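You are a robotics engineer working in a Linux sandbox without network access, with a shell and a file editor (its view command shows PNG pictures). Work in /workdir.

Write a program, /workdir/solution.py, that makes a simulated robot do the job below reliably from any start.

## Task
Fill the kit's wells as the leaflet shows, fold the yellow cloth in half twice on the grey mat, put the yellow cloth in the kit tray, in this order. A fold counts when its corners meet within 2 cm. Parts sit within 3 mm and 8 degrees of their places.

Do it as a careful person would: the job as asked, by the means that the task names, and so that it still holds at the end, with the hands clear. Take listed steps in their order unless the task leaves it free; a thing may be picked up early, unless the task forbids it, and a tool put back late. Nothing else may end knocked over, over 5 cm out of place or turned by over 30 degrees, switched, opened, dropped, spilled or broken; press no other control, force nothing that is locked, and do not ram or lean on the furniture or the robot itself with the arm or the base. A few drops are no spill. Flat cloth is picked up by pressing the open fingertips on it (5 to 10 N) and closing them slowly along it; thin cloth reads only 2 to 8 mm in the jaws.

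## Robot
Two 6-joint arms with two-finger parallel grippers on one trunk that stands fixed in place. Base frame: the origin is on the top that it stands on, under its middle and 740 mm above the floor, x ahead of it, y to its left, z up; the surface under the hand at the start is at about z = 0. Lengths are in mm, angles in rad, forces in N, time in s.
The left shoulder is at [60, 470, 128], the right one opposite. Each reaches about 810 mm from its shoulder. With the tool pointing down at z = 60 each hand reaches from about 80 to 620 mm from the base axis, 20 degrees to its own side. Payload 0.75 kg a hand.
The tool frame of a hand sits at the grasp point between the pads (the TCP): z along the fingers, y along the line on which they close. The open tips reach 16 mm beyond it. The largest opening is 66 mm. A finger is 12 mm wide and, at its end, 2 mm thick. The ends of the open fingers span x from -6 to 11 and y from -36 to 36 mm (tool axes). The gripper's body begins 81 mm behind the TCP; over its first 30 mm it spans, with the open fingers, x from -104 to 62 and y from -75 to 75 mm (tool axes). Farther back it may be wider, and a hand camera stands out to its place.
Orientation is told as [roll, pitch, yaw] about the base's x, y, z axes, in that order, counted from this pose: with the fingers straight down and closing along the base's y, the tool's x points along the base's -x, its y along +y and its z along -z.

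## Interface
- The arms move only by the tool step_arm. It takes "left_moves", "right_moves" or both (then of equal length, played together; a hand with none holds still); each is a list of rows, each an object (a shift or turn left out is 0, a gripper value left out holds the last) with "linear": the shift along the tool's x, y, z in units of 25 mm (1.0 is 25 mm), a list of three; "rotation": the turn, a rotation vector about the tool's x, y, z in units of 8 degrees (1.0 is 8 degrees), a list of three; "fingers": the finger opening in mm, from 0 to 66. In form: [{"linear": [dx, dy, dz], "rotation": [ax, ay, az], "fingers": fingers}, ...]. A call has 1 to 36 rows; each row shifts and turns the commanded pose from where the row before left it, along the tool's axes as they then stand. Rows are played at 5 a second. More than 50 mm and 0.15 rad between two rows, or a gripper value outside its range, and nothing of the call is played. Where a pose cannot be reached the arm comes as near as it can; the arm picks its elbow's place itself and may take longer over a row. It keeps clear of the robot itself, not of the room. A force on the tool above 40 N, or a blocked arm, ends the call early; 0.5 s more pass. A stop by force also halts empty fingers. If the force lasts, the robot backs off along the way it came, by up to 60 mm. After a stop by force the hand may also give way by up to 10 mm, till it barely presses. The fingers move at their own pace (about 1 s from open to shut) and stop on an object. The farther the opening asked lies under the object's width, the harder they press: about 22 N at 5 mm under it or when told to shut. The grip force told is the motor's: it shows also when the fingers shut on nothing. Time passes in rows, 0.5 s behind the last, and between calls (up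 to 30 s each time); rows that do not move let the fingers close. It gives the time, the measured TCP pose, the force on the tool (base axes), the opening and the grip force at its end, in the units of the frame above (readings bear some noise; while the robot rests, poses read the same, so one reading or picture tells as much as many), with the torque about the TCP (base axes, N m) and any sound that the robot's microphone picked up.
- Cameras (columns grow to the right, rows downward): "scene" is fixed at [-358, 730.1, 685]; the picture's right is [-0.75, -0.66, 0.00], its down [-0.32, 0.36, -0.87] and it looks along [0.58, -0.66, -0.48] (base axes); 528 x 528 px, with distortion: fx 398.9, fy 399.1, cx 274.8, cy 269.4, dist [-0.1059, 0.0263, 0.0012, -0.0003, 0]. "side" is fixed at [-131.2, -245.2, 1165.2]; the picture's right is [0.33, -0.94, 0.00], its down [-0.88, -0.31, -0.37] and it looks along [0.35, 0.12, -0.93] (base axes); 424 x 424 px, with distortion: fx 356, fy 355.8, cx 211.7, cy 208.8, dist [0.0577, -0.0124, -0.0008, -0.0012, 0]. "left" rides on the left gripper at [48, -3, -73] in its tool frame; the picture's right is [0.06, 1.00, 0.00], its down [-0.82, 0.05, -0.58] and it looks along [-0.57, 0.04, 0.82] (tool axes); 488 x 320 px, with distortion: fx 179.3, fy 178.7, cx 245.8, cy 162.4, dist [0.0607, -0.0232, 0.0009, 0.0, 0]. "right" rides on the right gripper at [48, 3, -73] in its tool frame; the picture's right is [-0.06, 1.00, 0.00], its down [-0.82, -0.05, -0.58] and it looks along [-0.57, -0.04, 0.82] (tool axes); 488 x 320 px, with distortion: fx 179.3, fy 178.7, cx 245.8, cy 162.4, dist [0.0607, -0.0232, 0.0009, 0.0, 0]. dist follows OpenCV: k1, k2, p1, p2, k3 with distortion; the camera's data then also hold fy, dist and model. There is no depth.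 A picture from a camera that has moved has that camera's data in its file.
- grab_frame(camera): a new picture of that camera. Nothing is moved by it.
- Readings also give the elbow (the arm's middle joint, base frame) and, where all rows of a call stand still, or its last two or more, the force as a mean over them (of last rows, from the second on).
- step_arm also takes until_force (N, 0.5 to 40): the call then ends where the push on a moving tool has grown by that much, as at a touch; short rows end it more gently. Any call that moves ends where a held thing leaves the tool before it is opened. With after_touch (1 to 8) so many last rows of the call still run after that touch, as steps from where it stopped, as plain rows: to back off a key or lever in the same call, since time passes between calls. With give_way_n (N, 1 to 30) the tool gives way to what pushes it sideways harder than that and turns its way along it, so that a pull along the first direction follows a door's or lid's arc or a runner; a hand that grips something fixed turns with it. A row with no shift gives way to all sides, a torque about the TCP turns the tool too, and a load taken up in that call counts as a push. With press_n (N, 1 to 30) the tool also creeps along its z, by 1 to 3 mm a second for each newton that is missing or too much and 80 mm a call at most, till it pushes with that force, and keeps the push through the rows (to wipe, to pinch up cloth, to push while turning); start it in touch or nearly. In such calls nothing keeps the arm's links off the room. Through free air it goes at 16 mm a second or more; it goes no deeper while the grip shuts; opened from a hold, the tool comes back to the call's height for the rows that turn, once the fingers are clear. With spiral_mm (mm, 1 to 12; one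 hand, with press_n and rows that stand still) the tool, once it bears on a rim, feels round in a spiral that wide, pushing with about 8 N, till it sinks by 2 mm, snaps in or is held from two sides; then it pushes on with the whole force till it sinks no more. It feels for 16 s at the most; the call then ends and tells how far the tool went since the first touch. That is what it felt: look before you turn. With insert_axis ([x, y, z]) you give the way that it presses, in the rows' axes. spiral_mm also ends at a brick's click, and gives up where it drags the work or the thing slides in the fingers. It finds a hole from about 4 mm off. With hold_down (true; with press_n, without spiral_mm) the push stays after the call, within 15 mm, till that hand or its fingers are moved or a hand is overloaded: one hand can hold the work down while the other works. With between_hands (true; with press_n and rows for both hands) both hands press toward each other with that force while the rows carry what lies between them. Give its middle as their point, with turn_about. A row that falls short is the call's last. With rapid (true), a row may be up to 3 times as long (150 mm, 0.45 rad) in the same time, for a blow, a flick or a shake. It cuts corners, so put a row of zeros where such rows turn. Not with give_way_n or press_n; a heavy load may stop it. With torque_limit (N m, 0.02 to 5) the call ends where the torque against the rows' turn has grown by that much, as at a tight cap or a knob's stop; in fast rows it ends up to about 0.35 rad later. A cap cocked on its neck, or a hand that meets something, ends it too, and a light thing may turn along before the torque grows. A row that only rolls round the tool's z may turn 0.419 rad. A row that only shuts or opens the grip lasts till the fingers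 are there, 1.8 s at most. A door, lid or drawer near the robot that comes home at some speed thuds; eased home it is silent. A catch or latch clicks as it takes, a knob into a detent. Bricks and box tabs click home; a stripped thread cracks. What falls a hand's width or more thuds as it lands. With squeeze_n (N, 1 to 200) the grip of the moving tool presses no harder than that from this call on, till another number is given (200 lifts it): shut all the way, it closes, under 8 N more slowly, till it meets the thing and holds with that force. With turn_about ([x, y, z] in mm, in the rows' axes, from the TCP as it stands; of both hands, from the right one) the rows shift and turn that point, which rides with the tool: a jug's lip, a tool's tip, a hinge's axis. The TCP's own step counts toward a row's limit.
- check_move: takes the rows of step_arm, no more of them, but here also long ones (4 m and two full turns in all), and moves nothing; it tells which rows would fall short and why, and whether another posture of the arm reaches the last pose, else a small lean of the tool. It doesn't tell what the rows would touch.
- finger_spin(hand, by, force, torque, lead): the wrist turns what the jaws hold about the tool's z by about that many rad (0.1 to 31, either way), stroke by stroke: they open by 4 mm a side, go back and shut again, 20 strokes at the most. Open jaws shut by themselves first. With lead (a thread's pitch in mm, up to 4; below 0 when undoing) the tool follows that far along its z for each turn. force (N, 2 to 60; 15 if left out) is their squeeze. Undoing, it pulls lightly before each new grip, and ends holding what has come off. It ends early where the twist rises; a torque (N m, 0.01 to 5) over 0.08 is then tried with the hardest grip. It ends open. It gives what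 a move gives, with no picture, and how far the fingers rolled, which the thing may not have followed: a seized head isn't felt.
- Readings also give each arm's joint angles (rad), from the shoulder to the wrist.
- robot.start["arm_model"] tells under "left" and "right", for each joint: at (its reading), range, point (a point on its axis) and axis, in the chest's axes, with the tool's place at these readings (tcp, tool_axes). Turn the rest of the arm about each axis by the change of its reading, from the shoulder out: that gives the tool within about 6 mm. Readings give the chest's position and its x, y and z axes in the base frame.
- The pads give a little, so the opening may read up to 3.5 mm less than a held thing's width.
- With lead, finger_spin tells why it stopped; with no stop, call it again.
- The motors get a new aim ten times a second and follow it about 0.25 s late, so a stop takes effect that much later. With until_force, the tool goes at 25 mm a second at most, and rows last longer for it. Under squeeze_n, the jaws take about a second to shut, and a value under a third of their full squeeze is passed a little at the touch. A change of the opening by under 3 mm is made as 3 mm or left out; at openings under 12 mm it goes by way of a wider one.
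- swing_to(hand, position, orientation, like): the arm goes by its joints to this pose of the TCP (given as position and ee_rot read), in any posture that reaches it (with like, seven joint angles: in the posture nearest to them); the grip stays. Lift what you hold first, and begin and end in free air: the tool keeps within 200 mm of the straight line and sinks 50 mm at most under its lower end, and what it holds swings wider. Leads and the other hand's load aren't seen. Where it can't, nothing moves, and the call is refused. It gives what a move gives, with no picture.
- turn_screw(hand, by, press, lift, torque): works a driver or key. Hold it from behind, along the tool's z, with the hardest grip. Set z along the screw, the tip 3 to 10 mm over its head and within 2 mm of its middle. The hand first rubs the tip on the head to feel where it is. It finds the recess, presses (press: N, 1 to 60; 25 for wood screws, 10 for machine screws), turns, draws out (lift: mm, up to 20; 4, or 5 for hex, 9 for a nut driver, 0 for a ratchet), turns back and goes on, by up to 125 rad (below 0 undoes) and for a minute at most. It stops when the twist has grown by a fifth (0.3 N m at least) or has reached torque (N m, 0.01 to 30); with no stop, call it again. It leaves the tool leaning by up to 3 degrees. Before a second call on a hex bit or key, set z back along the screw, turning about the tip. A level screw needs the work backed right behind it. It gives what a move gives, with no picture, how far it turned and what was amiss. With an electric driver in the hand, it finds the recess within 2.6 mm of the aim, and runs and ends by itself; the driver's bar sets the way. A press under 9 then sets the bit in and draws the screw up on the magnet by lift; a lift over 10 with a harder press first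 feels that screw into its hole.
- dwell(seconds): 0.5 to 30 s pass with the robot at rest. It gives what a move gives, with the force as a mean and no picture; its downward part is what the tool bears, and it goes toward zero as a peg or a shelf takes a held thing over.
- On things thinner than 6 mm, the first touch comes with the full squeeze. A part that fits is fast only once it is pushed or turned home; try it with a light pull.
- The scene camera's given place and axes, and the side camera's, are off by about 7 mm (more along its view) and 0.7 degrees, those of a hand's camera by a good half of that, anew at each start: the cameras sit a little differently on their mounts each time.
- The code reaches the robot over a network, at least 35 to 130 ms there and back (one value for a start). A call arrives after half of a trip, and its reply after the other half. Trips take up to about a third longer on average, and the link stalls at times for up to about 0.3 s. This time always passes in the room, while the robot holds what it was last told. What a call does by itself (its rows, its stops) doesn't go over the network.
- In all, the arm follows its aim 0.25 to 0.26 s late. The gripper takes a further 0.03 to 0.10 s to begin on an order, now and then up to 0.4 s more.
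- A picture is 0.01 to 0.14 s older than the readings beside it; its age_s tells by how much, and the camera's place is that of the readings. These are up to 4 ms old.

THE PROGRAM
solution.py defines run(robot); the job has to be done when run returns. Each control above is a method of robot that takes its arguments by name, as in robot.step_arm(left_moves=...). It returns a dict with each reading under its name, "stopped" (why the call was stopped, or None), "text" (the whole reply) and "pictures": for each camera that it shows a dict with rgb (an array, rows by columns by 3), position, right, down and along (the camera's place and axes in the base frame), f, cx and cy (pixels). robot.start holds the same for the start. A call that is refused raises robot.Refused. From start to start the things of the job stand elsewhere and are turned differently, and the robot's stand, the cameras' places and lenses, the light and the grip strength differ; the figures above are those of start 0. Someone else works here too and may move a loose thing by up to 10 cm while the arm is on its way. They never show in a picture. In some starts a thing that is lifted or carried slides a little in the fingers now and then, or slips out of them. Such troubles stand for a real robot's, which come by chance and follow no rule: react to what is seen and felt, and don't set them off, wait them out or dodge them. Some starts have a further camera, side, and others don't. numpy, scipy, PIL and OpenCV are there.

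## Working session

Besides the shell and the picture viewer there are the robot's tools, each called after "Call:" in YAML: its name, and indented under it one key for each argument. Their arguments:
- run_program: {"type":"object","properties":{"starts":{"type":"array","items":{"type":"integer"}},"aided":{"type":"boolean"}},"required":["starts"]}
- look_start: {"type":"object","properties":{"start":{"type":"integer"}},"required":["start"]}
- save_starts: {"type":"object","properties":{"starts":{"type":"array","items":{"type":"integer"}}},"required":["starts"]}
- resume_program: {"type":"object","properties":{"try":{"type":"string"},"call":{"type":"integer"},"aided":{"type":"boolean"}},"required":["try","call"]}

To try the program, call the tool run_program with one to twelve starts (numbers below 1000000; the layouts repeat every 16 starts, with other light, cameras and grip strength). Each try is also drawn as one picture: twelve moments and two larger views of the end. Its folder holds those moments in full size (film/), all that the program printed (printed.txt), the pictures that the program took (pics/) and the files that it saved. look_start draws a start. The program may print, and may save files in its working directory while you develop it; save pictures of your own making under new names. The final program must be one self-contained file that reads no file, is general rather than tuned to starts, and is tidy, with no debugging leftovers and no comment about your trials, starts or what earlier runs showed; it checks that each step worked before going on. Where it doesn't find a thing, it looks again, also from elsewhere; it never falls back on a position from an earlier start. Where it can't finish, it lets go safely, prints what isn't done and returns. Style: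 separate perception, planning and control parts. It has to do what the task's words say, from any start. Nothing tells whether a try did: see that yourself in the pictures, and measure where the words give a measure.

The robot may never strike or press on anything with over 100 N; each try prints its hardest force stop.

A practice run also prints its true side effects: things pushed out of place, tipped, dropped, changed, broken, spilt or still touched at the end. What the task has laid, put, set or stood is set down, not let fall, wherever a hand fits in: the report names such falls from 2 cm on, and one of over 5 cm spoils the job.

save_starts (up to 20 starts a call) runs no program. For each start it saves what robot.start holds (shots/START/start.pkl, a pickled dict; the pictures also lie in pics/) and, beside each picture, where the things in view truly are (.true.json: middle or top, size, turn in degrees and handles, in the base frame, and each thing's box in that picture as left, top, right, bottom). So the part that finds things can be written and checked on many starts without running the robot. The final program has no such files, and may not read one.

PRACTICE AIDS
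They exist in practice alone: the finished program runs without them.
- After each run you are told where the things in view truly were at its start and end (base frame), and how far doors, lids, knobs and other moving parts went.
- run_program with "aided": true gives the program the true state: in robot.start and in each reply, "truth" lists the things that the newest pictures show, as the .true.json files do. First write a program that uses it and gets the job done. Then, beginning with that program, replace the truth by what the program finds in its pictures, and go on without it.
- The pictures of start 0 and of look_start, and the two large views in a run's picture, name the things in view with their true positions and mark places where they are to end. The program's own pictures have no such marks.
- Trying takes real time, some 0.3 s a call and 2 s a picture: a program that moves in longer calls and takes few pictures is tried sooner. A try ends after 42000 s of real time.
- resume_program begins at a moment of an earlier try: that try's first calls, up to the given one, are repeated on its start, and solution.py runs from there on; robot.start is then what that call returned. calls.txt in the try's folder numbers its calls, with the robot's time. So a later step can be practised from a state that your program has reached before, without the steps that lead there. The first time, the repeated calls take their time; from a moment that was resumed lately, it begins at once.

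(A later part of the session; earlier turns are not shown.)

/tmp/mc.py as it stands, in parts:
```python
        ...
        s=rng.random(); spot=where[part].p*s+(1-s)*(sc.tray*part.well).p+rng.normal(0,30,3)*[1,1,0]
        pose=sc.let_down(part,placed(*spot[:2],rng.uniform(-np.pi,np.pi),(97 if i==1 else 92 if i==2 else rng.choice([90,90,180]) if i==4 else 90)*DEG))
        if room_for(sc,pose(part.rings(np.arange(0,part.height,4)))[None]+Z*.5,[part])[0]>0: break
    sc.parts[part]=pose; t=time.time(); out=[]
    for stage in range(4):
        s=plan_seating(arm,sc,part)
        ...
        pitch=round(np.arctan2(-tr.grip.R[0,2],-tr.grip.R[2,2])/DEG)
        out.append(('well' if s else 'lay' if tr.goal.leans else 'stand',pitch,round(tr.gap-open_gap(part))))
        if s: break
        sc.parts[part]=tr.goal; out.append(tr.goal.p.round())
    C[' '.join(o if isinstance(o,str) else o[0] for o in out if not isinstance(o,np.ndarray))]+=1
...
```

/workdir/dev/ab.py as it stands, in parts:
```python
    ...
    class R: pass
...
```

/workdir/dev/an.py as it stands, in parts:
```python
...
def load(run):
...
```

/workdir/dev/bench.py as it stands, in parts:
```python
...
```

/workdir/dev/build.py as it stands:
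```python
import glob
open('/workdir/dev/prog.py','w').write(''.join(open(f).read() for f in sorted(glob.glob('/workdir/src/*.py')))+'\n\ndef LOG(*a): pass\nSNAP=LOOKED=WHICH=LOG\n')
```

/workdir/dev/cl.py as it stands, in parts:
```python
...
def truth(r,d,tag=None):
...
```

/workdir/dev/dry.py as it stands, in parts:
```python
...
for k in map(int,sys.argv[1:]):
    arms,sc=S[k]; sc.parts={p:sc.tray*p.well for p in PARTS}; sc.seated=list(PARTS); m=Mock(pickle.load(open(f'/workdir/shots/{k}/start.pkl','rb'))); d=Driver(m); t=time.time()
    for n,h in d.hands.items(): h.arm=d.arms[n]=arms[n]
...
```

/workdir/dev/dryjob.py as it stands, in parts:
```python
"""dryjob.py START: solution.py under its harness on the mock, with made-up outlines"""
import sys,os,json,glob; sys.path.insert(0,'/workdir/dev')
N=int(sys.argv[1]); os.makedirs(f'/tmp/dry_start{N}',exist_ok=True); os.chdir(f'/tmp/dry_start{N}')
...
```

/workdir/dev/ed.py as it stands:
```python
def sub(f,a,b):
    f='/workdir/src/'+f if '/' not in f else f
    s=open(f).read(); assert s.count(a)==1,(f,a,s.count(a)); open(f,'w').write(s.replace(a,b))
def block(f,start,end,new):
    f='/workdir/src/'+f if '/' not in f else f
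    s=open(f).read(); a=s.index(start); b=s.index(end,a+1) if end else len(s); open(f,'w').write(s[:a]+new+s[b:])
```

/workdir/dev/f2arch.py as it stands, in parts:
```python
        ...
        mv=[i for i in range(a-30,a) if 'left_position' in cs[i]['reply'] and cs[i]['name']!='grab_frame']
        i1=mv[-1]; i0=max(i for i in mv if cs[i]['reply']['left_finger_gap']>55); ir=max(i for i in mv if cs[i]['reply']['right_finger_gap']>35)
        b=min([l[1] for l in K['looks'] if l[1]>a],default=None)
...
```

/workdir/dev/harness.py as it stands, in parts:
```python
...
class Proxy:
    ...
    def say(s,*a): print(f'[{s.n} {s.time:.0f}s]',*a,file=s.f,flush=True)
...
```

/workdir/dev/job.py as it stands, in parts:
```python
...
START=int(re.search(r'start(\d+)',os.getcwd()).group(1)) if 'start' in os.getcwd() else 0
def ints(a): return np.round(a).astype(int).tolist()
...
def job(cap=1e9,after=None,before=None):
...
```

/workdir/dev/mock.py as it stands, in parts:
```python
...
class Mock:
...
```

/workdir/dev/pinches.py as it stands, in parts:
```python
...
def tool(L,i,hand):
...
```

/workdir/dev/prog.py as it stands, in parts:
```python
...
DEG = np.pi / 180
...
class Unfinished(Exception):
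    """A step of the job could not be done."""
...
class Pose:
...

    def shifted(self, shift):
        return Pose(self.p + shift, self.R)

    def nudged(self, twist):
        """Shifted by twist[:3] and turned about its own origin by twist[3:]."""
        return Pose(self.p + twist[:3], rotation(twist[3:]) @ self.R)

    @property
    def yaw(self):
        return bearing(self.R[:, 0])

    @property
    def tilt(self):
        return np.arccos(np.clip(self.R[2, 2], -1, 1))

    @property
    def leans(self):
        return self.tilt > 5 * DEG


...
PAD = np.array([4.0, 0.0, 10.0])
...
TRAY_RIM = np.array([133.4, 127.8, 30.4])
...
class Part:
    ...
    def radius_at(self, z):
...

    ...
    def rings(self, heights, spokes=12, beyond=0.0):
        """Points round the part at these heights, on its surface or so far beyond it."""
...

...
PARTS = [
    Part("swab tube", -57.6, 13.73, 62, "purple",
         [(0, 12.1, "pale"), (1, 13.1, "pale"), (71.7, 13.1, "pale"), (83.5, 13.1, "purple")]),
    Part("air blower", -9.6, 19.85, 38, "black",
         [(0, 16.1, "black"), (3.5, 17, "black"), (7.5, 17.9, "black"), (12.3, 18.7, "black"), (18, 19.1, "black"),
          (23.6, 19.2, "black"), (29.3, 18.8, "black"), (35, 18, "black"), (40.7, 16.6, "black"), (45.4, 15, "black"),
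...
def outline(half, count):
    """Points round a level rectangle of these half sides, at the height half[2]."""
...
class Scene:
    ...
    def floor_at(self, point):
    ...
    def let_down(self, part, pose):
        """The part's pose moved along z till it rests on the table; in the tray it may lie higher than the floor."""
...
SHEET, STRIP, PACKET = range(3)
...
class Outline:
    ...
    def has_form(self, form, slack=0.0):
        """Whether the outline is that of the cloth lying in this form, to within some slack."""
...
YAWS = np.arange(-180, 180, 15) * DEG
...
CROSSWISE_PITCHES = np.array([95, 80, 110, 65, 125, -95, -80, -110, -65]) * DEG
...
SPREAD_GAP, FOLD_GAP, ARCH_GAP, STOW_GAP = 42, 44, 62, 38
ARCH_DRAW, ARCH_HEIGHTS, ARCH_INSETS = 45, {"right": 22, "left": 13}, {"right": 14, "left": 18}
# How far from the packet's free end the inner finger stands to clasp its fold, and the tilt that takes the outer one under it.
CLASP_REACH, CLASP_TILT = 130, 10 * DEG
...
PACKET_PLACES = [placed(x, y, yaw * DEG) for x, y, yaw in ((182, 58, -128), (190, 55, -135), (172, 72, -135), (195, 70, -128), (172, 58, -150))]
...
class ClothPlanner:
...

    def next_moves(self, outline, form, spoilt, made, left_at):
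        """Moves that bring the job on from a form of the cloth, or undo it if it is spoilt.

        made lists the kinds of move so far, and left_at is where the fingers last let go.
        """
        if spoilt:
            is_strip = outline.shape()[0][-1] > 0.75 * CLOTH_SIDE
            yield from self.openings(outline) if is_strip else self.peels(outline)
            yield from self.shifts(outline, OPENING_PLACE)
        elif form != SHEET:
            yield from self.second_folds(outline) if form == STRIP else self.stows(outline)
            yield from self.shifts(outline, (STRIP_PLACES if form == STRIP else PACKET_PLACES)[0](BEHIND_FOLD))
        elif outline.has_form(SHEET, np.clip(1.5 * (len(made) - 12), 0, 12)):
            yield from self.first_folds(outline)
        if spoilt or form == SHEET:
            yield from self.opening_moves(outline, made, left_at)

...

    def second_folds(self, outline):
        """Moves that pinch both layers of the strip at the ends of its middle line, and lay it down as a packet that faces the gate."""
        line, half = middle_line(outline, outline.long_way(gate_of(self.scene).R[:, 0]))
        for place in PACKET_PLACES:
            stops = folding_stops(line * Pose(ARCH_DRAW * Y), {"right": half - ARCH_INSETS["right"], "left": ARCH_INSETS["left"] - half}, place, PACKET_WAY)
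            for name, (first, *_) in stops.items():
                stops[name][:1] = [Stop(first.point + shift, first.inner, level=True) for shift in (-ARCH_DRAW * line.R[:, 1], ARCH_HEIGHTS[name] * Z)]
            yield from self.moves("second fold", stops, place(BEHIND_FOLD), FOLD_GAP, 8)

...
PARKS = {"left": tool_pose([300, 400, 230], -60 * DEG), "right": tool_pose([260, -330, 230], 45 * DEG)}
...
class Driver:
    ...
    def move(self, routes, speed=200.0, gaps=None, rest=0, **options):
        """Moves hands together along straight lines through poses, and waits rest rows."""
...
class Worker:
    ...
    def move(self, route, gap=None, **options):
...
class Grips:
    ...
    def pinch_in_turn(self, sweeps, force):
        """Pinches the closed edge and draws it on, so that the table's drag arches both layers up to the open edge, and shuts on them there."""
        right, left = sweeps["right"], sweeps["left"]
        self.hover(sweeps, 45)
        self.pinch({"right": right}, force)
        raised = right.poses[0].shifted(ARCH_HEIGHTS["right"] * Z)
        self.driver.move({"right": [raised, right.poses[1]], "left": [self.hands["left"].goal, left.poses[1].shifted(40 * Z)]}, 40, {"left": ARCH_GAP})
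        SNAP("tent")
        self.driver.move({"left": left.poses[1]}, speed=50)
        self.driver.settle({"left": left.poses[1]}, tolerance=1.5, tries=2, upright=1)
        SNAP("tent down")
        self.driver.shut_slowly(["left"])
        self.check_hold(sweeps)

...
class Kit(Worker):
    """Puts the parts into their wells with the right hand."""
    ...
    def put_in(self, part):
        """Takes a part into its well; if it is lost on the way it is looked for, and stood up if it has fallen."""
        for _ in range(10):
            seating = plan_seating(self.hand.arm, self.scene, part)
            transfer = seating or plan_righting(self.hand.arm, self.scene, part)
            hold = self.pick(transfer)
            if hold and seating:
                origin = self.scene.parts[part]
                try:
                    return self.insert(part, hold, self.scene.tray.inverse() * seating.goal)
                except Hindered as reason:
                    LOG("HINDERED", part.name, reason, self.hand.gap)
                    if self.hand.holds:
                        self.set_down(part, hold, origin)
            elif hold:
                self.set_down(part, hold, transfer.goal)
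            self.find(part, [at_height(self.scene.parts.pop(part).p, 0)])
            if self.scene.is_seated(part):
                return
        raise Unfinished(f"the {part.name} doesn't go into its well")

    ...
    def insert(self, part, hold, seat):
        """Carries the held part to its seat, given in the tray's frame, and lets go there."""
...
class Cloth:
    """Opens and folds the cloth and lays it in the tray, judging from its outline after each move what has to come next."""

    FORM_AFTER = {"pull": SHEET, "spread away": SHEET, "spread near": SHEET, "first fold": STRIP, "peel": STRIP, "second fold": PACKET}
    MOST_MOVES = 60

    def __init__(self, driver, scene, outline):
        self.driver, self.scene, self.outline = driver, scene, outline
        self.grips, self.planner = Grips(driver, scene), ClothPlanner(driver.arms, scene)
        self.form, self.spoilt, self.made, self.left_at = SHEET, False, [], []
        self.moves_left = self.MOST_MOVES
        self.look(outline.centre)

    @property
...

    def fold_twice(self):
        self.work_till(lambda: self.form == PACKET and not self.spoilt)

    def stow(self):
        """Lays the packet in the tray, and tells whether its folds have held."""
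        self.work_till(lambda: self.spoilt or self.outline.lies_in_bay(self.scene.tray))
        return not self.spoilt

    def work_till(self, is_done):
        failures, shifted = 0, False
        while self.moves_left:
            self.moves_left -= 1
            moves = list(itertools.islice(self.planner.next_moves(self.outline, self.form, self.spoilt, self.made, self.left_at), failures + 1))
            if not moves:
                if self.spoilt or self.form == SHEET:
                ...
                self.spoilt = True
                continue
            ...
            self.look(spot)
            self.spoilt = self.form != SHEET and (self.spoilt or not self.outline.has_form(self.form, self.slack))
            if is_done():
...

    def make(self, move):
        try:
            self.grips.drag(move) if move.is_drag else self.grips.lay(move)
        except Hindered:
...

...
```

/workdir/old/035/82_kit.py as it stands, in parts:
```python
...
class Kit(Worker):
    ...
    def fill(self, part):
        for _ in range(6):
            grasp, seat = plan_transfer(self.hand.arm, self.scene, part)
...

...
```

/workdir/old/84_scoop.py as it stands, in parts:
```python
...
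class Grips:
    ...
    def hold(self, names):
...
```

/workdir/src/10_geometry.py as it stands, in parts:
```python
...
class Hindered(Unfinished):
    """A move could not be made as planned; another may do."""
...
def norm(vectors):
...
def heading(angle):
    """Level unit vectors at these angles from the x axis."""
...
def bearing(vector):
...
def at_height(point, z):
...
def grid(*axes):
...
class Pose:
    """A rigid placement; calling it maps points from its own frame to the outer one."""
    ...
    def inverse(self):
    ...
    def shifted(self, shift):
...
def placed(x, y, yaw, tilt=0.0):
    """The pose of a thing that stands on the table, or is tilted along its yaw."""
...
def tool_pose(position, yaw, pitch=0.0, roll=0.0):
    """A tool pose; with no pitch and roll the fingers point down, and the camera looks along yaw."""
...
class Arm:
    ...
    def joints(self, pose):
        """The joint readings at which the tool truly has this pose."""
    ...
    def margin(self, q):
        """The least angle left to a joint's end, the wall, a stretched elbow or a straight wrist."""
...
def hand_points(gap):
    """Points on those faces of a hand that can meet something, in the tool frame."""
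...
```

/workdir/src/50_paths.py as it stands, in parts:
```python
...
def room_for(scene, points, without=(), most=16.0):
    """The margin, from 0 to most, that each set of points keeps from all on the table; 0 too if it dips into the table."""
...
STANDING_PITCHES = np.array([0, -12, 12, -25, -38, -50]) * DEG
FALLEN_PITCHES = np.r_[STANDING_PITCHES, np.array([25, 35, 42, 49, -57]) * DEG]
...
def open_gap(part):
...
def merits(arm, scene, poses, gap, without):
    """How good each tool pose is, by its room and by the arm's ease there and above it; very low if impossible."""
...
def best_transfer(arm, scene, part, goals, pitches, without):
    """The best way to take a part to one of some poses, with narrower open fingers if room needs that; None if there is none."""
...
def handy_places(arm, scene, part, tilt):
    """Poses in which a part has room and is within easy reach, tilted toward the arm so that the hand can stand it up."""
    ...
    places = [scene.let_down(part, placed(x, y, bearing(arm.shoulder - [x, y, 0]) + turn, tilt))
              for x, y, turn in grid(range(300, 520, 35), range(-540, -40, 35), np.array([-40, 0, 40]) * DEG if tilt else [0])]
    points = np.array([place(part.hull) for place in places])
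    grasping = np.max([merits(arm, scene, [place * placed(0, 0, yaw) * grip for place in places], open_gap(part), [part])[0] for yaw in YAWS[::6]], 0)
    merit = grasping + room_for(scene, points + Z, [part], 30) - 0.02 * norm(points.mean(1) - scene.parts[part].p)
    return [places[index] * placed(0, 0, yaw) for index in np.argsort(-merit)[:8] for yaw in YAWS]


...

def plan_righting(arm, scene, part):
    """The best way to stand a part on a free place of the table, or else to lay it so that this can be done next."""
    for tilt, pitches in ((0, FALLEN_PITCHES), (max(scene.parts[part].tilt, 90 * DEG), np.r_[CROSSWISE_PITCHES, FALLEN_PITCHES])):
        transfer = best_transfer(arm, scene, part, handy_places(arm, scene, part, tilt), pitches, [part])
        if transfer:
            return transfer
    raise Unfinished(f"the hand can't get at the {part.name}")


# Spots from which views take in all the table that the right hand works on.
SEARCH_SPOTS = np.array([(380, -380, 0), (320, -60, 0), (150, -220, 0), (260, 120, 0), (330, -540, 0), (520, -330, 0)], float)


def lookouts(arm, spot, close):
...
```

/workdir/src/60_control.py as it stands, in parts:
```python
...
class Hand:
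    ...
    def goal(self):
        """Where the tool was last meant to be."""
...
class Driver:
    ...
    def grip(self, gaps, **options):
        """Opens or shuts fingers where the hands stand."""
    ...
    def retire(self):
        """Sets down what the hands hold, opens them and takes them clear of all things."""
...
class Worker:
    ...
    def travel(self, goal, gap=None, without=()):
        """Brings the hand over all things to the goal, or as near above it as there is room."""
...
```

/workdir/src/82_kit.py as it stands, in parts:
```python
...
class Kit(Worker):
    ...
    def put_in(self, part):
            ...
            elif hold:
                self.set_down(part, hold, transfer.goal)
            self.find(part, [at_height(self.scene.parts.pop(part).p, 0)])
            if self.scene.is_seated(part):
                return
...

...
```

```bash
cd /workdir; cat > /tmp/e1.py <<'EOF'
import sys; sys.path.insert(0,'/workdir/dev')
from ed import *
f='55_cloth_plans.py'
sub(f,'''ARCH_DRAW, ARCH_HEIGHTS, ARCH_INSETS = 45, {"right": 22, "left": 13}, {"right": 14, "left": 18}
''','''# How far and how high the strip's closed edge is drawn to arch it, and at which heights, try by try, its open edge is pinched then.
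ARCH_DRAW, ARCH_TOP, ARCH_PINCHES, ARCH_INSETS = 45, 22, (13, 16), {"right": 14, "left": 18}
''')
sub(f,'''    def next_moves(self, outline, form, spoilt, made, left_at):
        """Moves that bring the job on from a form of the cloth, or undo it if it is spoilt.

        made lists the kinds of move so far, and left_at is where the fingers last let go.
        """
        if spoilt:''','''    def next_moves(self, outline, form, spoilt, tried, made, left_at):
        """Moves that bring the job on from a form of the cloth, or undo it if it is spoilt.

        tried lists the kinds of all moves so far, made those since it was last undone, and left_at is where the fingers last let go.
        """
        if spoilt:''')
sub(f,'self.second_folds(outline) if form','self.second_folds(outline, tried.count("second fold")) if form')
sub(f,'def second_folds(self, outline):','def second_folds(self, outline, tries):')
sub(f,'''        for place in PACKET_PLACES:
''','''        heights = {"right": ARCH_TOP, "left": ARCH_PINCHES[tries % len(ARCH_PINCHES)]}
        for place in PACKET_PLACES:
''')
sub(f,'ARCH_HEIGHTS[name] * Z','heights[name] * Z')
sub('65_grips.py','ARCH_HEIGHTS["right"] * Z','ARCH_TOP * Z')
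f='84_cloth.py'
sub(f,'    MOST_MOVES = 60\n','    MOST_MOVES, MOVES_TO_REDO = 60, 9\n')
sub(f,'self.form, self.spoilt, self.made, self.left_at = SHEET, False, [], []','self.form, self.spoilt, self.tried, self.made, self.left_at = SHEET, False, [], [], []')
block(f,'    @property\n    def slack','    def fold_twice','''    @property
    def is_neat(self):
        """Whether the cloth looks as it should in its form; less is asked once half of the moves are used up."""
        return self.outline.has_form(self.form, np.clip((self.MOST_MOVES / 2 - self.moves_left) / 4, 0, 4))

''')
sub(f,'''        return not self.spoilt
''','''        if not (self.spoilt or self.is_neat):
            raise Unfinished("the cloth lies in the tray, but its corners may not meet")
        return not self.spoilt
''')
sub(f,'''            moves = list(itertools.islice(self.planner.next_moves(self.outline, self.form, self.spoilt, self.made, self.left_at), failures + 1))
''','''            options = self.planner.next_moves(self.outline, self.form, self.spoilt, self.tried, self.made, self.left_at)
            moves = list(itertools.islice(options, failures + 1))
''')
sub(f,'self.spoilt = self.form != SHEET and (self.spoilt or not self.outline.has_form(self.form, self.slack))','self.spoilt = self.form != SHEET and self.moves_left >= self.MOVES_TO_REDO and (self.spoilt or not self.is_neat)')
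sub(f,'''    def make(self, move):
        try:''','''    def make(self, move):
        self.tried.append(move.kind)
        try:''')
EOF
python3 /tmp/e1.py; python3 dev/build.py; cat dev/dryjob.py; grep -n "slack\|second_folds\|next_moves" dev/*.py | grep -v "^dev/prog.py"
```

```text
"""dryjob.py START: solution.py under its harness on the mock, with made-up outlines"""
import sys,os,json,glob; sys.path.insert(0,'/workdir/dev')
N=int(sys.argv[1]); os.makedirs(f'/tmp/dry_start{N}',exist_ok=True); os.chdir(f'/tmp/dry_start{N}')
from mock import *
k=N%16; arms,sc=pickle.load(open('/workdir/dev/scenes.pkl','rb'))[2]; sc.parts={p:sc.tray*p.well for p in PARTS}; sc.seated=list(PARTS)
start=pickle.load(open(f'/workdir/shots/2/start.pkl','rb'))
start['truth']=[t for f in glob.glob(f'/workdir/shots/2/pics/*.true.json') for t in (lambda j: j if isinstance(j,list) else j.get('things',j.get('truth')))(json.load(open(f)))]
sq=ClothPlanner(arms,sc).square; flat=outline_of(sq*Pose([-25,-20,0])*placed(0,0,.3),148,148)
strip=outline_of(STRIP_PLACES[0]*Pose(-54*X),74,148); packet=outline_of(PACKET_PLACES[0]*Pose(-60*X),72,74)
heap=outline_of(sq*Pose([-75,-70,0]),70,70); after=dict(pull=flat,peel=outline_of(placed(297,304,80*DEG),148,76),shift=outline_of(placed(230,140,64*DEG),148,76),smooth=outline_of(gate_of(sc)*Pose([-115,-10,0]),74,74),stow=outline_of(sc.tray*Pose(-32*X),74,74)); after.update({'first fold':strip,'second fold':packet})
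def survey(d):
    for n,h in d.hands.items(): h.arm=d.arms[n]=arms[n]
    d.move(PARKS); return sc,heap
last=[heap]; make0=Cloth.make
def make(c,m): make0(c,m); last[0]=after.get(m.kind,flat)
Cloth.make=make; P.survey=survey; Kit.fill=Kit.check_tray=lambda k: None; P.Outline=lambda *a: copy.copy(last[0])
g={}; exec(open('/workdir/solution.py').read(),g); g['run'](Mock(start))
print(''.join(l[:170].rstrip()+'\n' for l in open('log.txt') if not any(w in l for w in ('touch','PULL','pinched'))))
dev/ab.py:27:        move=next(ClothPlanner(d.arms,scene).second_folds(o)); g=Grips(d,scene); sw=move.sweeps; move.force=V['force']; sw['right'].gap=V['gap']
dev/ab.py:48:        move=next(ClothPlanner(d.arms,scene).second_folds(o)); sw=move.sweeps; r.order=V.get('order',[0,3,2,1])
dev/ab.py:69:        sw=next(ClothPlanner(d.arms,scene).second_folds(o)).sweeps; L=sw['left']
```

```bash
cd /workdir; sed -i 's/second_folds(o)/second_folds(o,0)/' dev/ab.py
cat > dev/drops.py <<'EOF'
"""bench: lets parts fall on purpose, to practise the recovery"""
from job import *
def truth_of(r,part):
    t=r.truth.get(part.name,{}); return {k:(ints(r.off(v)) if k=='centre' else v) for k,v in t.items() if k in ('centre','tilt_deg','tilt','turn_deg','top_z')}
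def dropper(r,plan,seed):
    """plan: {part index: mode}"""
    insert0,put0,find0,down0=P.Kit.insert,P.Kit.put_in,P.Kit.find,P.Kit.set_down; todo=dict(plan); rng=np.random.default_rng(seed)
    def place_for(k,part,hold,mode):
        sc,arm=k.scene,k.hand.arm; well=sc.tray*part.well; here=(k.hand.pose*hold).p
        for _ in range(3000):
            yaw,spin=rng.uniform(-np.pi,np.pi,2)
            if mode=='table':
                s=rng.random(); spot=here*s+(1-s)*well.p+rng.normal(0,30,3); tilt=(62 if part is PARTS[4] else 50)*DEG
                lying=sc.let_down(part,placed(*spot[:2],yaw,95*DEG)).shifted(15*heading(yaw))
                if sc.floor_at(spot) or room_for(sc,lying(part.rings(np.arange(0,part.height,4)))[None]+Z,[part])[0]<6: continue
                pose=sc.let_down(part,placed(*spot[:2],yaw,tilt)).shifted(5*Z)
            elif mode=='bay':
                spot=sc.tray([rng.uniform(-20,25),rng.uniform(-60,40),0]); pose=sc.let_down(part,placed(*spot[:2],yaw,(62 if part is PARTS[4] else 50)*DEG)).shifted(5*Z)
            elif mode=='well': pose=Pose(at_height(well.p+rng.uniform(8,15)*heading(yaw),40))
            elif mode=='rim': pose=Pose(sc.tray([TRAY_RIM[0]+rng.uniform(3,8),part.well_y+rng.uniform(-10,10),42]))
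            pose=pose*placed(0,0,spin); tool=pose*hold.inverse()
            if merits(arm,sc,[tool],open_gap(part),[part])[0][0]>3 and abs(arm.joints(tool)[5]-k.hand.joints[5])<1.6: return pose
    def insert(k,part,hold,seat):
        mode=todo.pop(PARTS.index(part),None)
        pose=mode and place_for(k,part,hold,mode)
        if not pose:
            if mode: r.say('BENCH no place',mode)
            return insert0(k,part,hold,seat)
        k.load=hold(part.hull); tool=pose*hold.inverse(); k.move(k.hand.goal.shifted(40*Z),speed=80); k.travel(tool.shifted(25*Z),without=[part]); k.move(tool,speed=40)
        k.driver.grip({'right':open_gap(part)}); k.scene.parts[part]=pose; r.say('BENCH drop',part.name,mode,pose.p,round(pose.tilt/DEG),round(bearing(pose.R[:,2])/DEG))
        raise Hindered('bench')
    def put_in(k,part):
        try: put0(k,part); r.say('BENCH in',part.name)
        except Unfinished as e:
            r.say('BENCH FAILED',part.name,e); k.driver.retire(); k.scene.parts.setdefault(part,k.scene.tray*part.well)
        r.kit_end=r.time
    def find(k,part,likely):
        try: find0(k,part,likely)
        finally: r.say('BENCH truth',part.name,truth_of(r,part))
    def set_down(k,part,hold,place):
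        r.say('BENCH set down',place.p,round(place.tilt/DEG),'pitch',round(np.arctan2(-hold.R[2,0],-hold.R[2,2])/DEG)); down0(k,part,hold,place); r.say('BENCH let go',k.scene.parts[part].p,round(k.scene.parts[part].tilt/DEG))
    P.Kit.insert,P.Kit.put_in,P.Kit.find,P.Kit.set_down=insert,put_in,find,set_down
PLANS=[{1:'table',4:'well'},{1:'table',4:'table'},{1:'rim',4:'well'},{1:'bay',4:'rim'},{1:'well',4:'table'},{0:'table',4:'bay'},
       {1:'table',3:'table'},{1:'rim',2:'table'},{1:'well',4:'well'},{1:'table',4:'rim'},{3:'rim',0:'well'},{1:'table',4:'table'}]
def bench(cloth_time):
    def before(r): dropper(r,PLANS[START%12],START)
    def after(r,c,kind):
        if r.time>r.kit_end+cloth_time and (c.form==0 or c.spoilt): raise TimeUp
    return job(1e9,after,before)
EOF
cat > solution.py <<'EOF'
import sys; sys.path.insert(0,'/workdir/dev')
from drops import *
P.ARCH_PINCHES=(16,13)
run=bench(560)
EOF
cat > dev/drykit.py <<'EOF'
"""drykit.py START: the parts' course under the drop bench on the kinematic mock, with perception stubbed"""
import sys,os,json,glob; sys.path.insert(0,'/workdir/dev')
N=int(sys.argv[1]); os.makedirs(f'/tmp/dry_start{N}',exist_ok=True); os.chdir(f'/tmp/dry_start{N}')
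from mock import *
k=N%16; arms,sc=pickle.load(open('/workdir/dev/scenes.pkl','rb'))[k]; start=pickle.load(open(f'/workdir/shots/{k}/start.pkl','rb'))
start['truth']=[t for f in glob.glob(f'/workdir/shots/{k}/pics/*.true.json') for t in (lambda j: j if isinstance(j,list) else j.get('things',j.get('truth')))(json.load(open(f)))]
T={t['name']:t for t in start['truth'] if 'centre' in t}; where={p:Pose(at_height(T[p.name]['centre'],0)) for p in PARTS}; sc.parts={p:where[p] for p in PARTS}; sc.seated=[]
m=Mock(start); cur=[None]; rep0=m.reply; put0=Kit.put_in
def reply():
    r=rep0()
    if m.gap['right']<1 and cur[0]: r['right_finger_gap']=2*cur[0].radius_at(cur[0].grip_height)-3; r['right_gripper_force']=30
    return r
m.reply=reply
def put(kit,part): cur[0]=part; put0(kit,part)
Kit.put_in=put; find0=Kit.find
class Parts(dict):
    def pop(s,p):
        pose=dict.pop(s,p); where[p]=sc.let_down(p,placed(*pose.p[:2],bearing(pose.R[:,2]),95*DEG*(pose.tilt>.5))); 
        if sc.floor_at(pose.p) and not pose.leans: where[p]=Pose(at_height(pose.p,28.5))
        return pose
sc.parts=Parts(sc.parts)
def survey(d):
    for n,h in d.hands.items(): h.arm=d.arms[n]=arms[n]
    d.move(PARKS); return sc,None
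P.survey=survey; P.search_fallen_part=lambda v,p,s: where[p]; P.fit_resting_part=lambda v,p,pose: pose; P.fit_held_part=lambda v,p,t,h: h
P.fit_tray=lambda v,t,spread=3: t; P.is_seen_at=lambda *a: True
g={}; exec(open('/workdir/solution.py').read(),g); g['run'](m)
print(''.join(l[:170].rstrip()+'\n' for l in open('log.txt') if any(w in l for w in ('BENCH','again','HINDERED','Error','line'+' '))))
EOF
(python3 dev/drykit.py 228 > /tmp/a.txt & python3 dev/drykit.py 231 > /tmp/b.txt; wait); cat /tmp/a.txt /tmp/b.txt; python3 -c "
import json,glob
for f in glob.glob('/workdir/shots/3/pics/*side*.true.json')+glob.glob('/workdir/shots/3/pics/*right*.true.json'):
    j=json.load(open(f)); j=j if isinstance(j,list) else j.get('things',j.get('truth'))
    print([t for t in j if 'blower' in t['name']])"
```

```text
Not done: fold the cloth twice, put the folded cloth in the tray.  Reason: 'NoneType' object has no attribute 'centre'.
[22 25s] BENCH in swab tube
[37 44s] BENCH drop air blower table [330.2 -61.3  17.3] 50 135
[37 44s] HINDERED air blower bench 54.526315789473685
[49 66s] again air blower (array([330.2, -61.3,  21.3]), 95, 135)
[52 71s] BENCH truth air blower {'centre': [326, -110, 49], 'tilt': 0}
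[52 71s] BENCH FAILED air blower the hand can't get at the air blower
[78 98s] BENCH in dust brush
[102 122s] BENCH in spray bottle
[118 140s] BENCH drop putty jar well [ 234. -183.   40.] 0 0
[118 140s] HINDERED putty jar bench 64.0
[124 149s] again putty jar (array([ 234. , -183. ,   28.5]), 0, 0)
[126 152s] BENCH truth putty jar {'centre': [328, -302, 23], 'tilt': 0}
[149 174s] BENCH in putty jar
  File "/workdir/dev/prog.py", line 2565, in run
  File "/workdir/dev/prog.py", line 2473, in __init__
AttributeError: 'NoneType' object has no attribute 'centre'

Not done: fold the cloth twice, put the folded cloth in the tray.  Reason: 'NoneType' object has no attribute 'centre'.
[22 25s] BENCH in swab tube
[37 43s] BENCH drop air blower bay [ 117.2 -238.2   21.3] 50 17
[37 43s] HINDERED air blower bench 54.526315789473685
[49 64s] again air blower (array([ 117.2, -238.2,   25.3]), 95, 17)
[52 69s] BENCH truth air blower {'centre': [367, -44, 49], 'tilt': 0}
[60 79s] BENCH set down [ 300.  -435.    21.3] 95 pitch 95
[66 91s] BENCH let go [ 299.9 -435.    19. ] 95
[78 111s] again air blower (array([ 299.9, -435. ,   21.3]), 95, -132)
[81 114s] BENCH truth air blower {'centre': [367, -44, 49], 'tilt': 0}
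[89 122s] BENCH set down [ 335. -470.    0.] 0 pitch 42
[95 133s] BENCH let go [ 335.2 -471.5   -2. ] 0
[101 145s] again air blower (array([ 335.2, -471.5,    0. ]), 0, 0)
[103 147s] BENCH truth air blower {'centre': [367, -44, 49], 'tilt': 0}
[123 170s] BENCH in air blower
[143 189s] BENCH in dust brush
[167 215s] BENCH in spray bottle
[183 233s] BENCH drop putty jar rim [ 268.3 -165.5   42. ] 0 0
[183 233s] HINDERED putty jar bench 64.0
[189 242s] again putty jar (array([ 268.3, -165.5,    0. ]), 0, 0)
[191 244s] BENCH truth putty jar {'centre': [339, -172, 23], 'tilt': 0}
[214 272s] BENCH in putty jar
  File "/workdir/dev/prog.py", line 2565, in run
  File "/workdir/dev/prog.py", line 2473, in __init__
AttributeError: 'NoneType' object has no attribute 'centre'

[{'name': 'air blower', 'centre': [336.0, -263.0, 49.0], 'size': [38.0, 38.0, 98.0], 'yaw': 91.0, 'tilt': 0, 'foot_top_z': [0.0, 98.0], 'box': [293, 162, 306, 180]}]
[{'name': 'air blower', 'centre': [336.0, -263.0, 49.0], 'size': [38.0, 38.0, 98.0], 'yaw': 91.0, 'tilt': 0, 'foot_top_z': [0.0, 98.0], 'box': [267, 77, 288, 105]}]
```

```bash
cd /workdir; cat > /tmp/why.py <<'EOF'
import sys; sys.path.insert(0,'/workdir/dev')
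from an import *
import json
S=pickle.load(open('/workdir/dev/scenes.pkl','rb'))
def layout(k):
    T={t['name']:t for f in glob.glob(f'/workdir/shots/{k}/pics/*.true.json') for t in (lambda j: j if isinstance(j,list) else j.get('things',j.get('truth')))(json.load(open(f))) if 'centre' in t}
    return {p:Pose(at_height(T[p.name]['centre'],0)) for p in PARTS}
for k,i,x,y,h,rel in ((4,1,330,-61,135,0),(10,0,273,-278,170,1),(8,2,231,-68,-61,1),(10,3,320,-271,-145,1),(4,1,323,-222,93,1)):
    arms,sc=S[k]; where=layout(k); part=PARTS[i]; arm=arms['right']; sc.parts={p:(sc.tray*p.well if j<i else where[p]) for j,p in enumerate(PARTS)}
    h=h*DEG+rel*bearing(arm.shoulder-[x,y,0]); sc.parts[part]=pose=sc.let_down(part,placed(x,y,h,(97 if i==1 else 90)*DEG))
    print(k,part.name,'grip at',pose(part.grip_height*Z).round(),'heading',round(h/DEG),'tray',sc.tray.inverse()(pose(part.grip_height*Z)).round(),{p.name[:3]:(q.p-pose(part.grip_height*Z))[:2].round().tolist() for p,q in sc.parts.items() if p is not part})
    for pitch in np.r_[CROSSWISE_PITCHES]:
        grip = tool_pose(part.grip_height * Z, 0, pitch) * Pose(-PAD); poses=[pose*placed(0,0,yaw)*grip for yaw in YAWS]
        pts=np.array([p(hand_points(open_gap(part)-11)) for p in poses]); ok=pts[...,2].min(1)>2
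        room=room_for(sc,pts,[part]); ease=np.array([arm.margin(arm.joints(p)) for p in poses])
        print('  ',round(pitch/DEG),[(int(room[j]),round(ease[j],2)) for j in np.flatnonzero(ok)])
EOF
python3 /tmp/why.py | sed 's/np.float64//g'
```

```text
4 air blower grip at [303. -34.  18.] heading 135 tray [175. 186.  18.] {'swa': [-75.0, -244.0], 'dus': [22.0, 30.0], 'spr': [31.0, -152.0], 'put': [22.0, -268.0]}
   95 [(0, (0.62)), (0, (0.42)), (0, (0.62))]
   80 [(0, (0.55)), (0, (0.33)), (0, (0.7))]
   110 [(0, (0.65)), (0, (0.47)), (0, (0.55))]
   65 [(0, (0.44)), (0, (0.23)), (0, (0.57))]
   125 [(0, (0.64)), (0, (0.49)), (0, (0.62))]
   -95 [(0, (0.63)), (0, (0.61)), (0, (0.41))]
   -80 [(0, (0.68)), (0, (0.54)), (0, (0.32))]
   -110 [(0, (0.55)), (0, (0.65)), (0, (0.46))]
   -65 [(0, (0.56)), (0, (0.43)), (0, (0.21))]
10 swab tube grip at [ 326. -245.   13.] heading 32 tray [201. -24.  13.] {'air': [-8.0, -160.0], 'dus': [27.0, 117.0], 'spr': [3.0, -55.0], 'put': [52.0, 31.0]}
   95 [(0, (0.07))]
   80 [(0, (0.02))]
   110 [(0, (0.2))]
   65 [(3, (-0.0))]
   125 [(0, (-0.1))]
   -95 [(0, (0.56))]
   -80 [(0, (0.89))]
   -110 [(0, (0.21))]
   -65 [(0, (0.75))]
8 dust brush grip at [190. -72.  12.] heading -174 tray [117. 148.  12.] {'swa': [-16.0, -206.0], 'air': [-16.0, -158.0], 'spr': [88.0, -265.0], 'put': [121.0, -118.0]}
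   95 [(0, (0.81))]
   80 [(0, (0.71))]
   110 [(0, (0.72))]
   65 [(0, (0.67))]
   125 [(0, (0.59))]
   -95 [(0, (0.82))]
   -80 [(0, (0.7))]
   -110 [(0, (0.73))]
   -65 [(0, (0.67))]
10 spray bottle grip at [ 336. -221.   17.] heading -288 tray [211.   0.  17.] {'swa': [-110.0, -57.0], 'air': [-110.0, -9.0], 'dus': [-111.0, -99.0], 'put': [42.0, 7.0]}
   95 [(0, (0.53)), (0, (0.76)), (0, (0.12))]
   80 [(0, (0.37)), (0, (0.59)), (0, (0.06))]
   110 [(0, (0.34)), (0, (0.61)), (0, (0.1))]
   65 [(0, (0.29)), (0, (0.51)), (0, (0.03))]
   125 [(0, (0.23)), (0, (0.51)), (0, (-0.05))]
   -95 [(0, (0.47)), (0, (0.62)), (0, (0.83))]
   -80 [(0, (0.8)), (0, (0.88)), (0, (0.8))]
   -110 [(0, (0.12)), (0, (0.35)), (0, (0.62))]
   -65 [(0, (0.76)), (0, (0.72)), (0, (0.65))]
4 air blower grip at [ 350. -248.   18.] heading -44 tray [222. -28.  18.] {'swa': [-121.0, -30.0], 'dus': [-25.0, 244.0], 'spr': [-16.0, 62.0], 'put': [-25.0, -54.0]}
   95 [(0, (0.74)), (0, (0.4)), (0, (0.84))]
   80 [(0, (0.85)), (0, (0.57)), (0, (0.8))]
   110 [(1, (0.72)), (0, (0.41)), (0, (0.85))]
   65 [(0, (0.85)), (0, (0.54)), (0, (0.73))]
   125 [(0, (0.8)), (0, (0.58)), (0, (0.83))]
   -95 [(0, (0.84)), (0, (0.74)), (0, (0.41))]
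   -80 [(0, (0.79)), (0, (0.85)), (0, (0.58))]
   -110 [(0, (0.86)), (0, (0.73)), (0, (0.4))]
   -65 [(0, (0.71)), (0, (0.84)), (0, (0.81))]
```

```bash
cd /workdir; cat > /tmp/e1.py <<'EOF'
import sys; sys.path.insert(0,'/workdir/dev')
from ed import *
block('50_paths.py','def plan_righting(','# Spots from which views','''def plan_righting(arm, scene, part):
    """The best way to stand a part on a free place, else to lay it so that this can be done next, else to take its neighbour away."""
    pose, loose = scene.parts[part], set(scene.parts) - {part, *scene.seated}
    options = [(part, 0, FALLEN_PITCHES), (part, max(pose.tilt, 90 * DEG), np.r_[CROSSWISE_PITCHES, FALLEN_PITCHES])]
    options += [(other, 0, STANDING_PITCHES) for other in sorted(loose, key=lambda other: norm(scene.parts[other].p - pose(part.grip_height * Z)))[:1]]
    for moved, tilt, pitches in options:
        transfer = best_transfer(arm, scene, moved, handy_places(arm, scene, moved, tilt), pitches, [moved])
        if transfer:
            return transfer
    raise Unfinished(f"the hand can't get at the {part.name}")


''')
sub('50_paths.py','room_for(scene, points + Z, [part], 30)','room_for(scene, points + Z, [part], 60) / 2')
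sub('82_kit.py','''                self.set_down(part, hold, transfer.goal)
            self.find(part, [at_height(self.scene.parts.pop(part).p, 0)])
''','''                self.set_down(transfer.part, hold, transfer.goal)
            self.find(transfer.part, [at_height(self.scene.parts.pop(transfer.part).p, 0)])
''')
sub('/tmp/mc.py','sc.parts[part]=tr.goal;','sc.parts[tr.part]=tr.goal;')
sub('/tmp/mc.py',"'well' if s else","'well' if s else 'clear' if tr.part is not part else")
sub('/tmp/mc.py','rng.choice([90,90,180])','rng.choice([90,90,90])')
sub('/tmp/mc.py','range(4):','range(6):')
EOF
python3 /tmp/e1.py; python3 dev/build.py; python3 - <<'EOF'
import json,glob
for k in range(16):
    T={t['name']:t for f in glob.glob(f'/workdir/shots/{k}/pics/*.true.json') for t in (lambda j: j if isinstance(j,list) else j.get('things',j.get('truth')))(json.load(open(f))) if 'centre' in t}
    c=T['yellow cloth']; print(k,c['centre'],c.get('size'),min(p[1] for p in c['own_corners']),T['leaflet']['centre'])
EOF
(python3 /tmp/mc.py 1 25 > /tmp/mc1.txt &  python3 /tmp/mc.py 2 25 > /tmp/mc2.txt; wait); cat /tmp/mc1.txt /tmp/mc2.txt | sed 's/array//g' | grep -E "clear|none|Counter"
```

```text
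0 [123.0, 81.0, 19.0] None -70.0 [436.0, 860.0, 133.0]
1 [159.0, 97.0, 20.0] None 55.0 [436.0, 860.0, 133.0]
2 [225.0, 87.0, 22.0] None 32.0 [436.0, 860.0, 133.0]
3 [233.0, 100.0, 22.0] None 60.0 [436.0, 860.0, 133.0]
4 [151.0, 102.0, 20.0] None -30.0 [500.0, -136.0, 133.0]
5 [220.0, 62.0, 23.0] None 38.0 [436.0, 860.0, 133.0]
6 [208.0, 52.0, 21.0] None 36.0 [436.0, 860.0, 133.0]
7 [201.0, 108.0, 19.0] None 33.0 [526.0, -93.0, 133.0]
8 [176.0, 66.0, 20.0] None 17.0 [386.0, 860.0, 133.0]
9 [197.0, 106.0, 20.0] None 90.0 [511.0, -96.0, 133.0]
10 [139.0, 89.0, 23.0] None 62.0 [436.0, 860.0, 133.0]
11 [151.0, 38.0, 21.0] None 3.0 [526.0, -70.0, 133.0]
12 [113.0, 116.0, 20.0] None 81.0 [528.0, -72.0, 133.0]
13 [169.0, 60.0, 20.0] None 28.0 [507.0, -87.0, 133.0]
14 [129.0, 65.0, 21.0] None 5.0 [436.0, 860.0, 133.0]
15 [165.0, 88.0, 22.0] None 44.0 [436.0, 860.0, 133.0]
9 swab tube [ 361. -153.   13.] 90 52 tray [251.   4.  13.] [('clear', 0, 8), ([ 440., -470.,    0.]), ('clear', 0, -6), ([ 510., -540.,    0.]), ('clear', -12, 7), ([ 370., -400.,    0.]), ('clear', 0, 7), ([ 370., -400.,    0.]), ('clear', 0, 7), ([ 370., -400.,    0.]), ('clear', 0, 7), ([ 370., -400.,    0.])] 69.1
11 air blower [ 160. -312.   26.] 97 -156 tray [ 41. -53.  22.] [('clear', 0, 9), ([ 300., -435.,    0.]), ('clear', 0, 9), ([ 300., -435.,    0.]), ('clear', 0, 9), ([ 300., -435.,    0.]), ('clear', 0, 9), ([ 300., -435.,    0.]), ('clear', 0, 9), ([ 300., -435.,    0.]), ('clear', 0, 9), ([ 300., -435.,    0.])] 54.3
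10 dust brush [ 177. -292.   18.] 92 -147 tray [ 52. -31.  17.] [('clear', 0, 13), ([ 335., -330.,    0.]), ('clear', 0, 13), ([ 335., -330.,    0.]), ('clear', 0, 13), ([ 335., -330.,    0.]), ('clear', 0, 13), ([ 335., -330.,    0.]), ('clear', 0, 13), ([ 335., -330.,    0.]), ('clear', 0, 13), ([ 335., -330.,    0.])] 47.8
14 swab tube [ 270. -240.   13.] 90 86 tray [193. -61.  13.] [('clear', 0, 18), ([ 475., -435.,    0.]), ('lay', 95, 0), ([ 300., -540.,   13.]), ('stand', 35, 0), ([ 510., -540.,    0.]), ('well', 0, 0)] 21.6
Counter({'lay stand well': 12, 'stand well': 9, 'clear clear clear clear clear clear': 3, 'clear lay stand well': 1})
10 spray bottle [ 320. -271.   17.] 90 -145 tray [210.  -0.  17.] [('clear', 0, 11), ([ 475., -400.,    0.]), ('stand', 35, 0), ([ 335., -400.,    0.]), ('well', 0, 0)] 16.7
4 air blower [ 323. -222.   22.] 97 93 tray [222. -28.  18.] [('clear', 0, 9), ([ 370., -470.,    0.]), ('lay', 95, 0), ([ 300., -540.,   22.]), ('stand', 42, 0), ([ 510., -540.,    0.]), ('well', 0, 0)] 16.0
Counter({'lay stand well': 13, 'stand well': 10, 'clear stand well': 1, 'clear lay stand well': 1})
```

```bash
cd /workdir; python3 - <<'EOF'
import sys; sys.path.insert(0,'/workdir/dev')
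from ed import *
sub('50_paths.py','grid(range(300, 520, 35), range(-540, -40, 35),','grid(range(300, 480, 35), range(-490, -100, 35),')
EOF
python3 dev/build.py; (python3 dev/drykit.py 228 > /tmp/a.txt & python3 dev/drykit.py 233 > /tmp/b.txt; wait); cat /tmp/a.txt /tmp/b.txt | grep -v truth; cat > /tmp/s_.py <<'EOF'
import sys; sys.path.insert(0,'/workdir/dev')
from job import *
P.ARCH_PINCHES=(16,13)
run=job(760)
EOF
cp solution.py /tmp/keep.py; cp /tmp/s_.py solution.py; python3 dev/dryjob.py 3 | tail -15; cp /tmp/keep.py solution.py
```

```text
Not done: fold the cloth twice, put the folded cloth in the tray.  Reason: 'NoneType' object has no attribute 'centre'.
[22 25s] BENCH in swab tube
[37 44s] BENCH drop air blower table [330.2 -61.3  17.3] 50 135
[37 44s] HINDERED air blower bench 54.526315789473685
[49 66s] again air blower (array([330.2, -61.3,  21.3]), 95, 135)
[70 90s] again dust brush (array([325.,  -4.,   0.]), 0, 0)
[90 112s] again dust brush (array([325.,  -4.,   0.]), 0, 0)
[110 133s] again dust brush (array([325.,  -4.,   0.]), 0, 0)
[130 155s] again dust brush (array([325.,  -4.,   0.]), 0, 0)
[150 176s] again dust brush (array([325.,  -4.,   0.]), 0, 0)
[170 198s] again dust brush (array([325.,  -4.,   0.]), 0, 0)
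[190 219s] again dust brush (array([325.,  -4.,   0.]), 0, 0)
[210 241s] again dust brush (array([325.,  -4.,   0.]), 0, 0)
[230 262s] again dust brush (array([325.,  -4.,   0.]), 0, 0)
[232 265s] BENCH FAILED air blower the air blower doesn't go into its well
[258 291s] BENCH in dust brush
[282 316s] BENCH in spray bottle
[298 333s] BENCH drop putty jar well [ 234. -183.   40.] 0 0
[298 333s] HINDERED putty jar bench 64.0
[304 343s] again putty jar (array([ 234. , -183. ,   28.5]), 0, 0)
[329 367s] BENCH in putty jar
  File "/workdir/dev/prog.py", line 2568, in run
  File "/workdir/dev/prog.py", line 2476, in __init__
AttributeError: 'NoneType' object has no attribute 'centre'

Not done: fold the cloth twice, put the folded cloth in the tray.  Reason: 'NoneType' object has no attribute 'centre'.
[17 20s] BENCH drop swab tube table [ 350.6 -181.6   14.4] 50 133
[17 20s] HINDERED swab tube bench 46.2
[29 39s] again swab tube (array([ 350.6, -181.6,   20.3]), 95, 133)
[43 56s] BENCH set down [ 475. -420.    0.] 0 pitch -57
[48 65s] BENCH let go [ 475.3 -420.    -3.1] 0
[54 74s] again swab tube (array([ 475.3, -420. ,    0. ]), 0, 0)
[79 101s] BENCH in swab tube
[102 127s] BENCH in air blower
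[121 146s] BENCH in dust brush
[141 169s] BENCH in spray bottle
[160 213s] BENCH drop putty jar bay [ 143.2 -232.7   28. ] 62 140
[160 213s] HINDERED putty jar bench 64.0
[175 258s] again putty jar (array([ 143.2, -232.7,   29.8]), 95, 140)
[189 276s] BENCH set down [ 370. -420.    0.] 0 pitch 50
[195 286s] BENCH let go [ 369.8 -420.    -3.1] 0
[201 295s] again putty jar (array([ 369.8, -420. ,    0. ]), 0, 0)
[225 320s] BENCH in putty jar
  File "/workdir/dev/prog.py", line 2568, in run
  File "/workdir/dev/prog.py", line 2476, in __init__
AttributeError: 'NoneType' object has no attribute 'centre'

[9 8s] MOVE pull -4 {'left': (array([231.2, 151.2,   0.1]), array([   0.,    0., -100.]), array([   0.,    0., -100.]))}
[25 28s] LOOK pull 4 [[143, 136, 5], [208, 82, 1], [188, 31, 9], [273, 187, 1]] [56, 85, 115, 123, 140, 178] 0.26 63.0 | seen 97 [296, 296, 296, 296] 0.0 0.4 ok
[25 28s] MOVE first fold -55 {'right': (array([262.6,  22.6,   0.1]), array([   0.,    0., -100.]), array([   0.,    0., -100.])), 'left': (array([187.4, 267.4,   0.1]),
[55 75s] RESULT first fold pairs [56, 85, 115, 123, 140, 178] C [[-118, -21, 5], [-34, -25, 1], [-19, -78, 9], [-44, 98, 1]] 63.0 | seen 49 [148, 148, 296, 296] 0.2 0.5 o
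[55 75s] MOVE second fold -86 {'left': (array([162.2, 148.1,   0.7]), array([ 10.,  -7., -99.]), array([   0.,    0., -100.])), 'right': (array([254.6,  78.3,   1.3]), ar
[73 102s] second fold pinch [[21, -111, 5], [25, -27, 1], [78, -12, 9], [-98, -37, 1]] [[-3, -57, 13], [-3, 63, 31]] [5.0, 5.0] 63.0
[89 126s] RESULT second fold pairs [56, 85, 115, 123, 140, 178] C [[-38, -81, 5], [-35, 4, 1], [18, 19, 9], [-158, -9, 1]] 63.0 | seen 24 [144, 144, 148, 148] 0.3 0.5 ok
[89 126s] MOVE stow -17 {'right': (array([171.3,  44.7,   4.2]), array([ 11.,  14., -98.]), array([   0.,    0., -100.]))}
[95 136s] stands r [0. 0. 0.]
[98 136s] clasp down [[-56, -80, 5], [-55, 4, 1], [-1, 20, 9], [-177, -9, 1]] [[0, 0, 0]] [38.0] 63.0
[101 138s] stow pinch [[-31, -82, 5], [-30, 2, 1], [24, 18, 9], [-152, -11, 1]] [[0, 0, 9]] [5.0] 63.0
[116 155s] RESULT stow pairs [56, 85, 115, 123, 140, 178] C [[-412, 89, 5], [-353, 150, 1], [-303, 125, 9], [-451, 224, 1]] 63.0 | seen 24 [148, 148, 148, 148] 0.1 0.7 ok
[116 155s] PRINT Done: the wells are filled, and the cloth is folded twice and lies in the tray.
[116 155s] real 5
```

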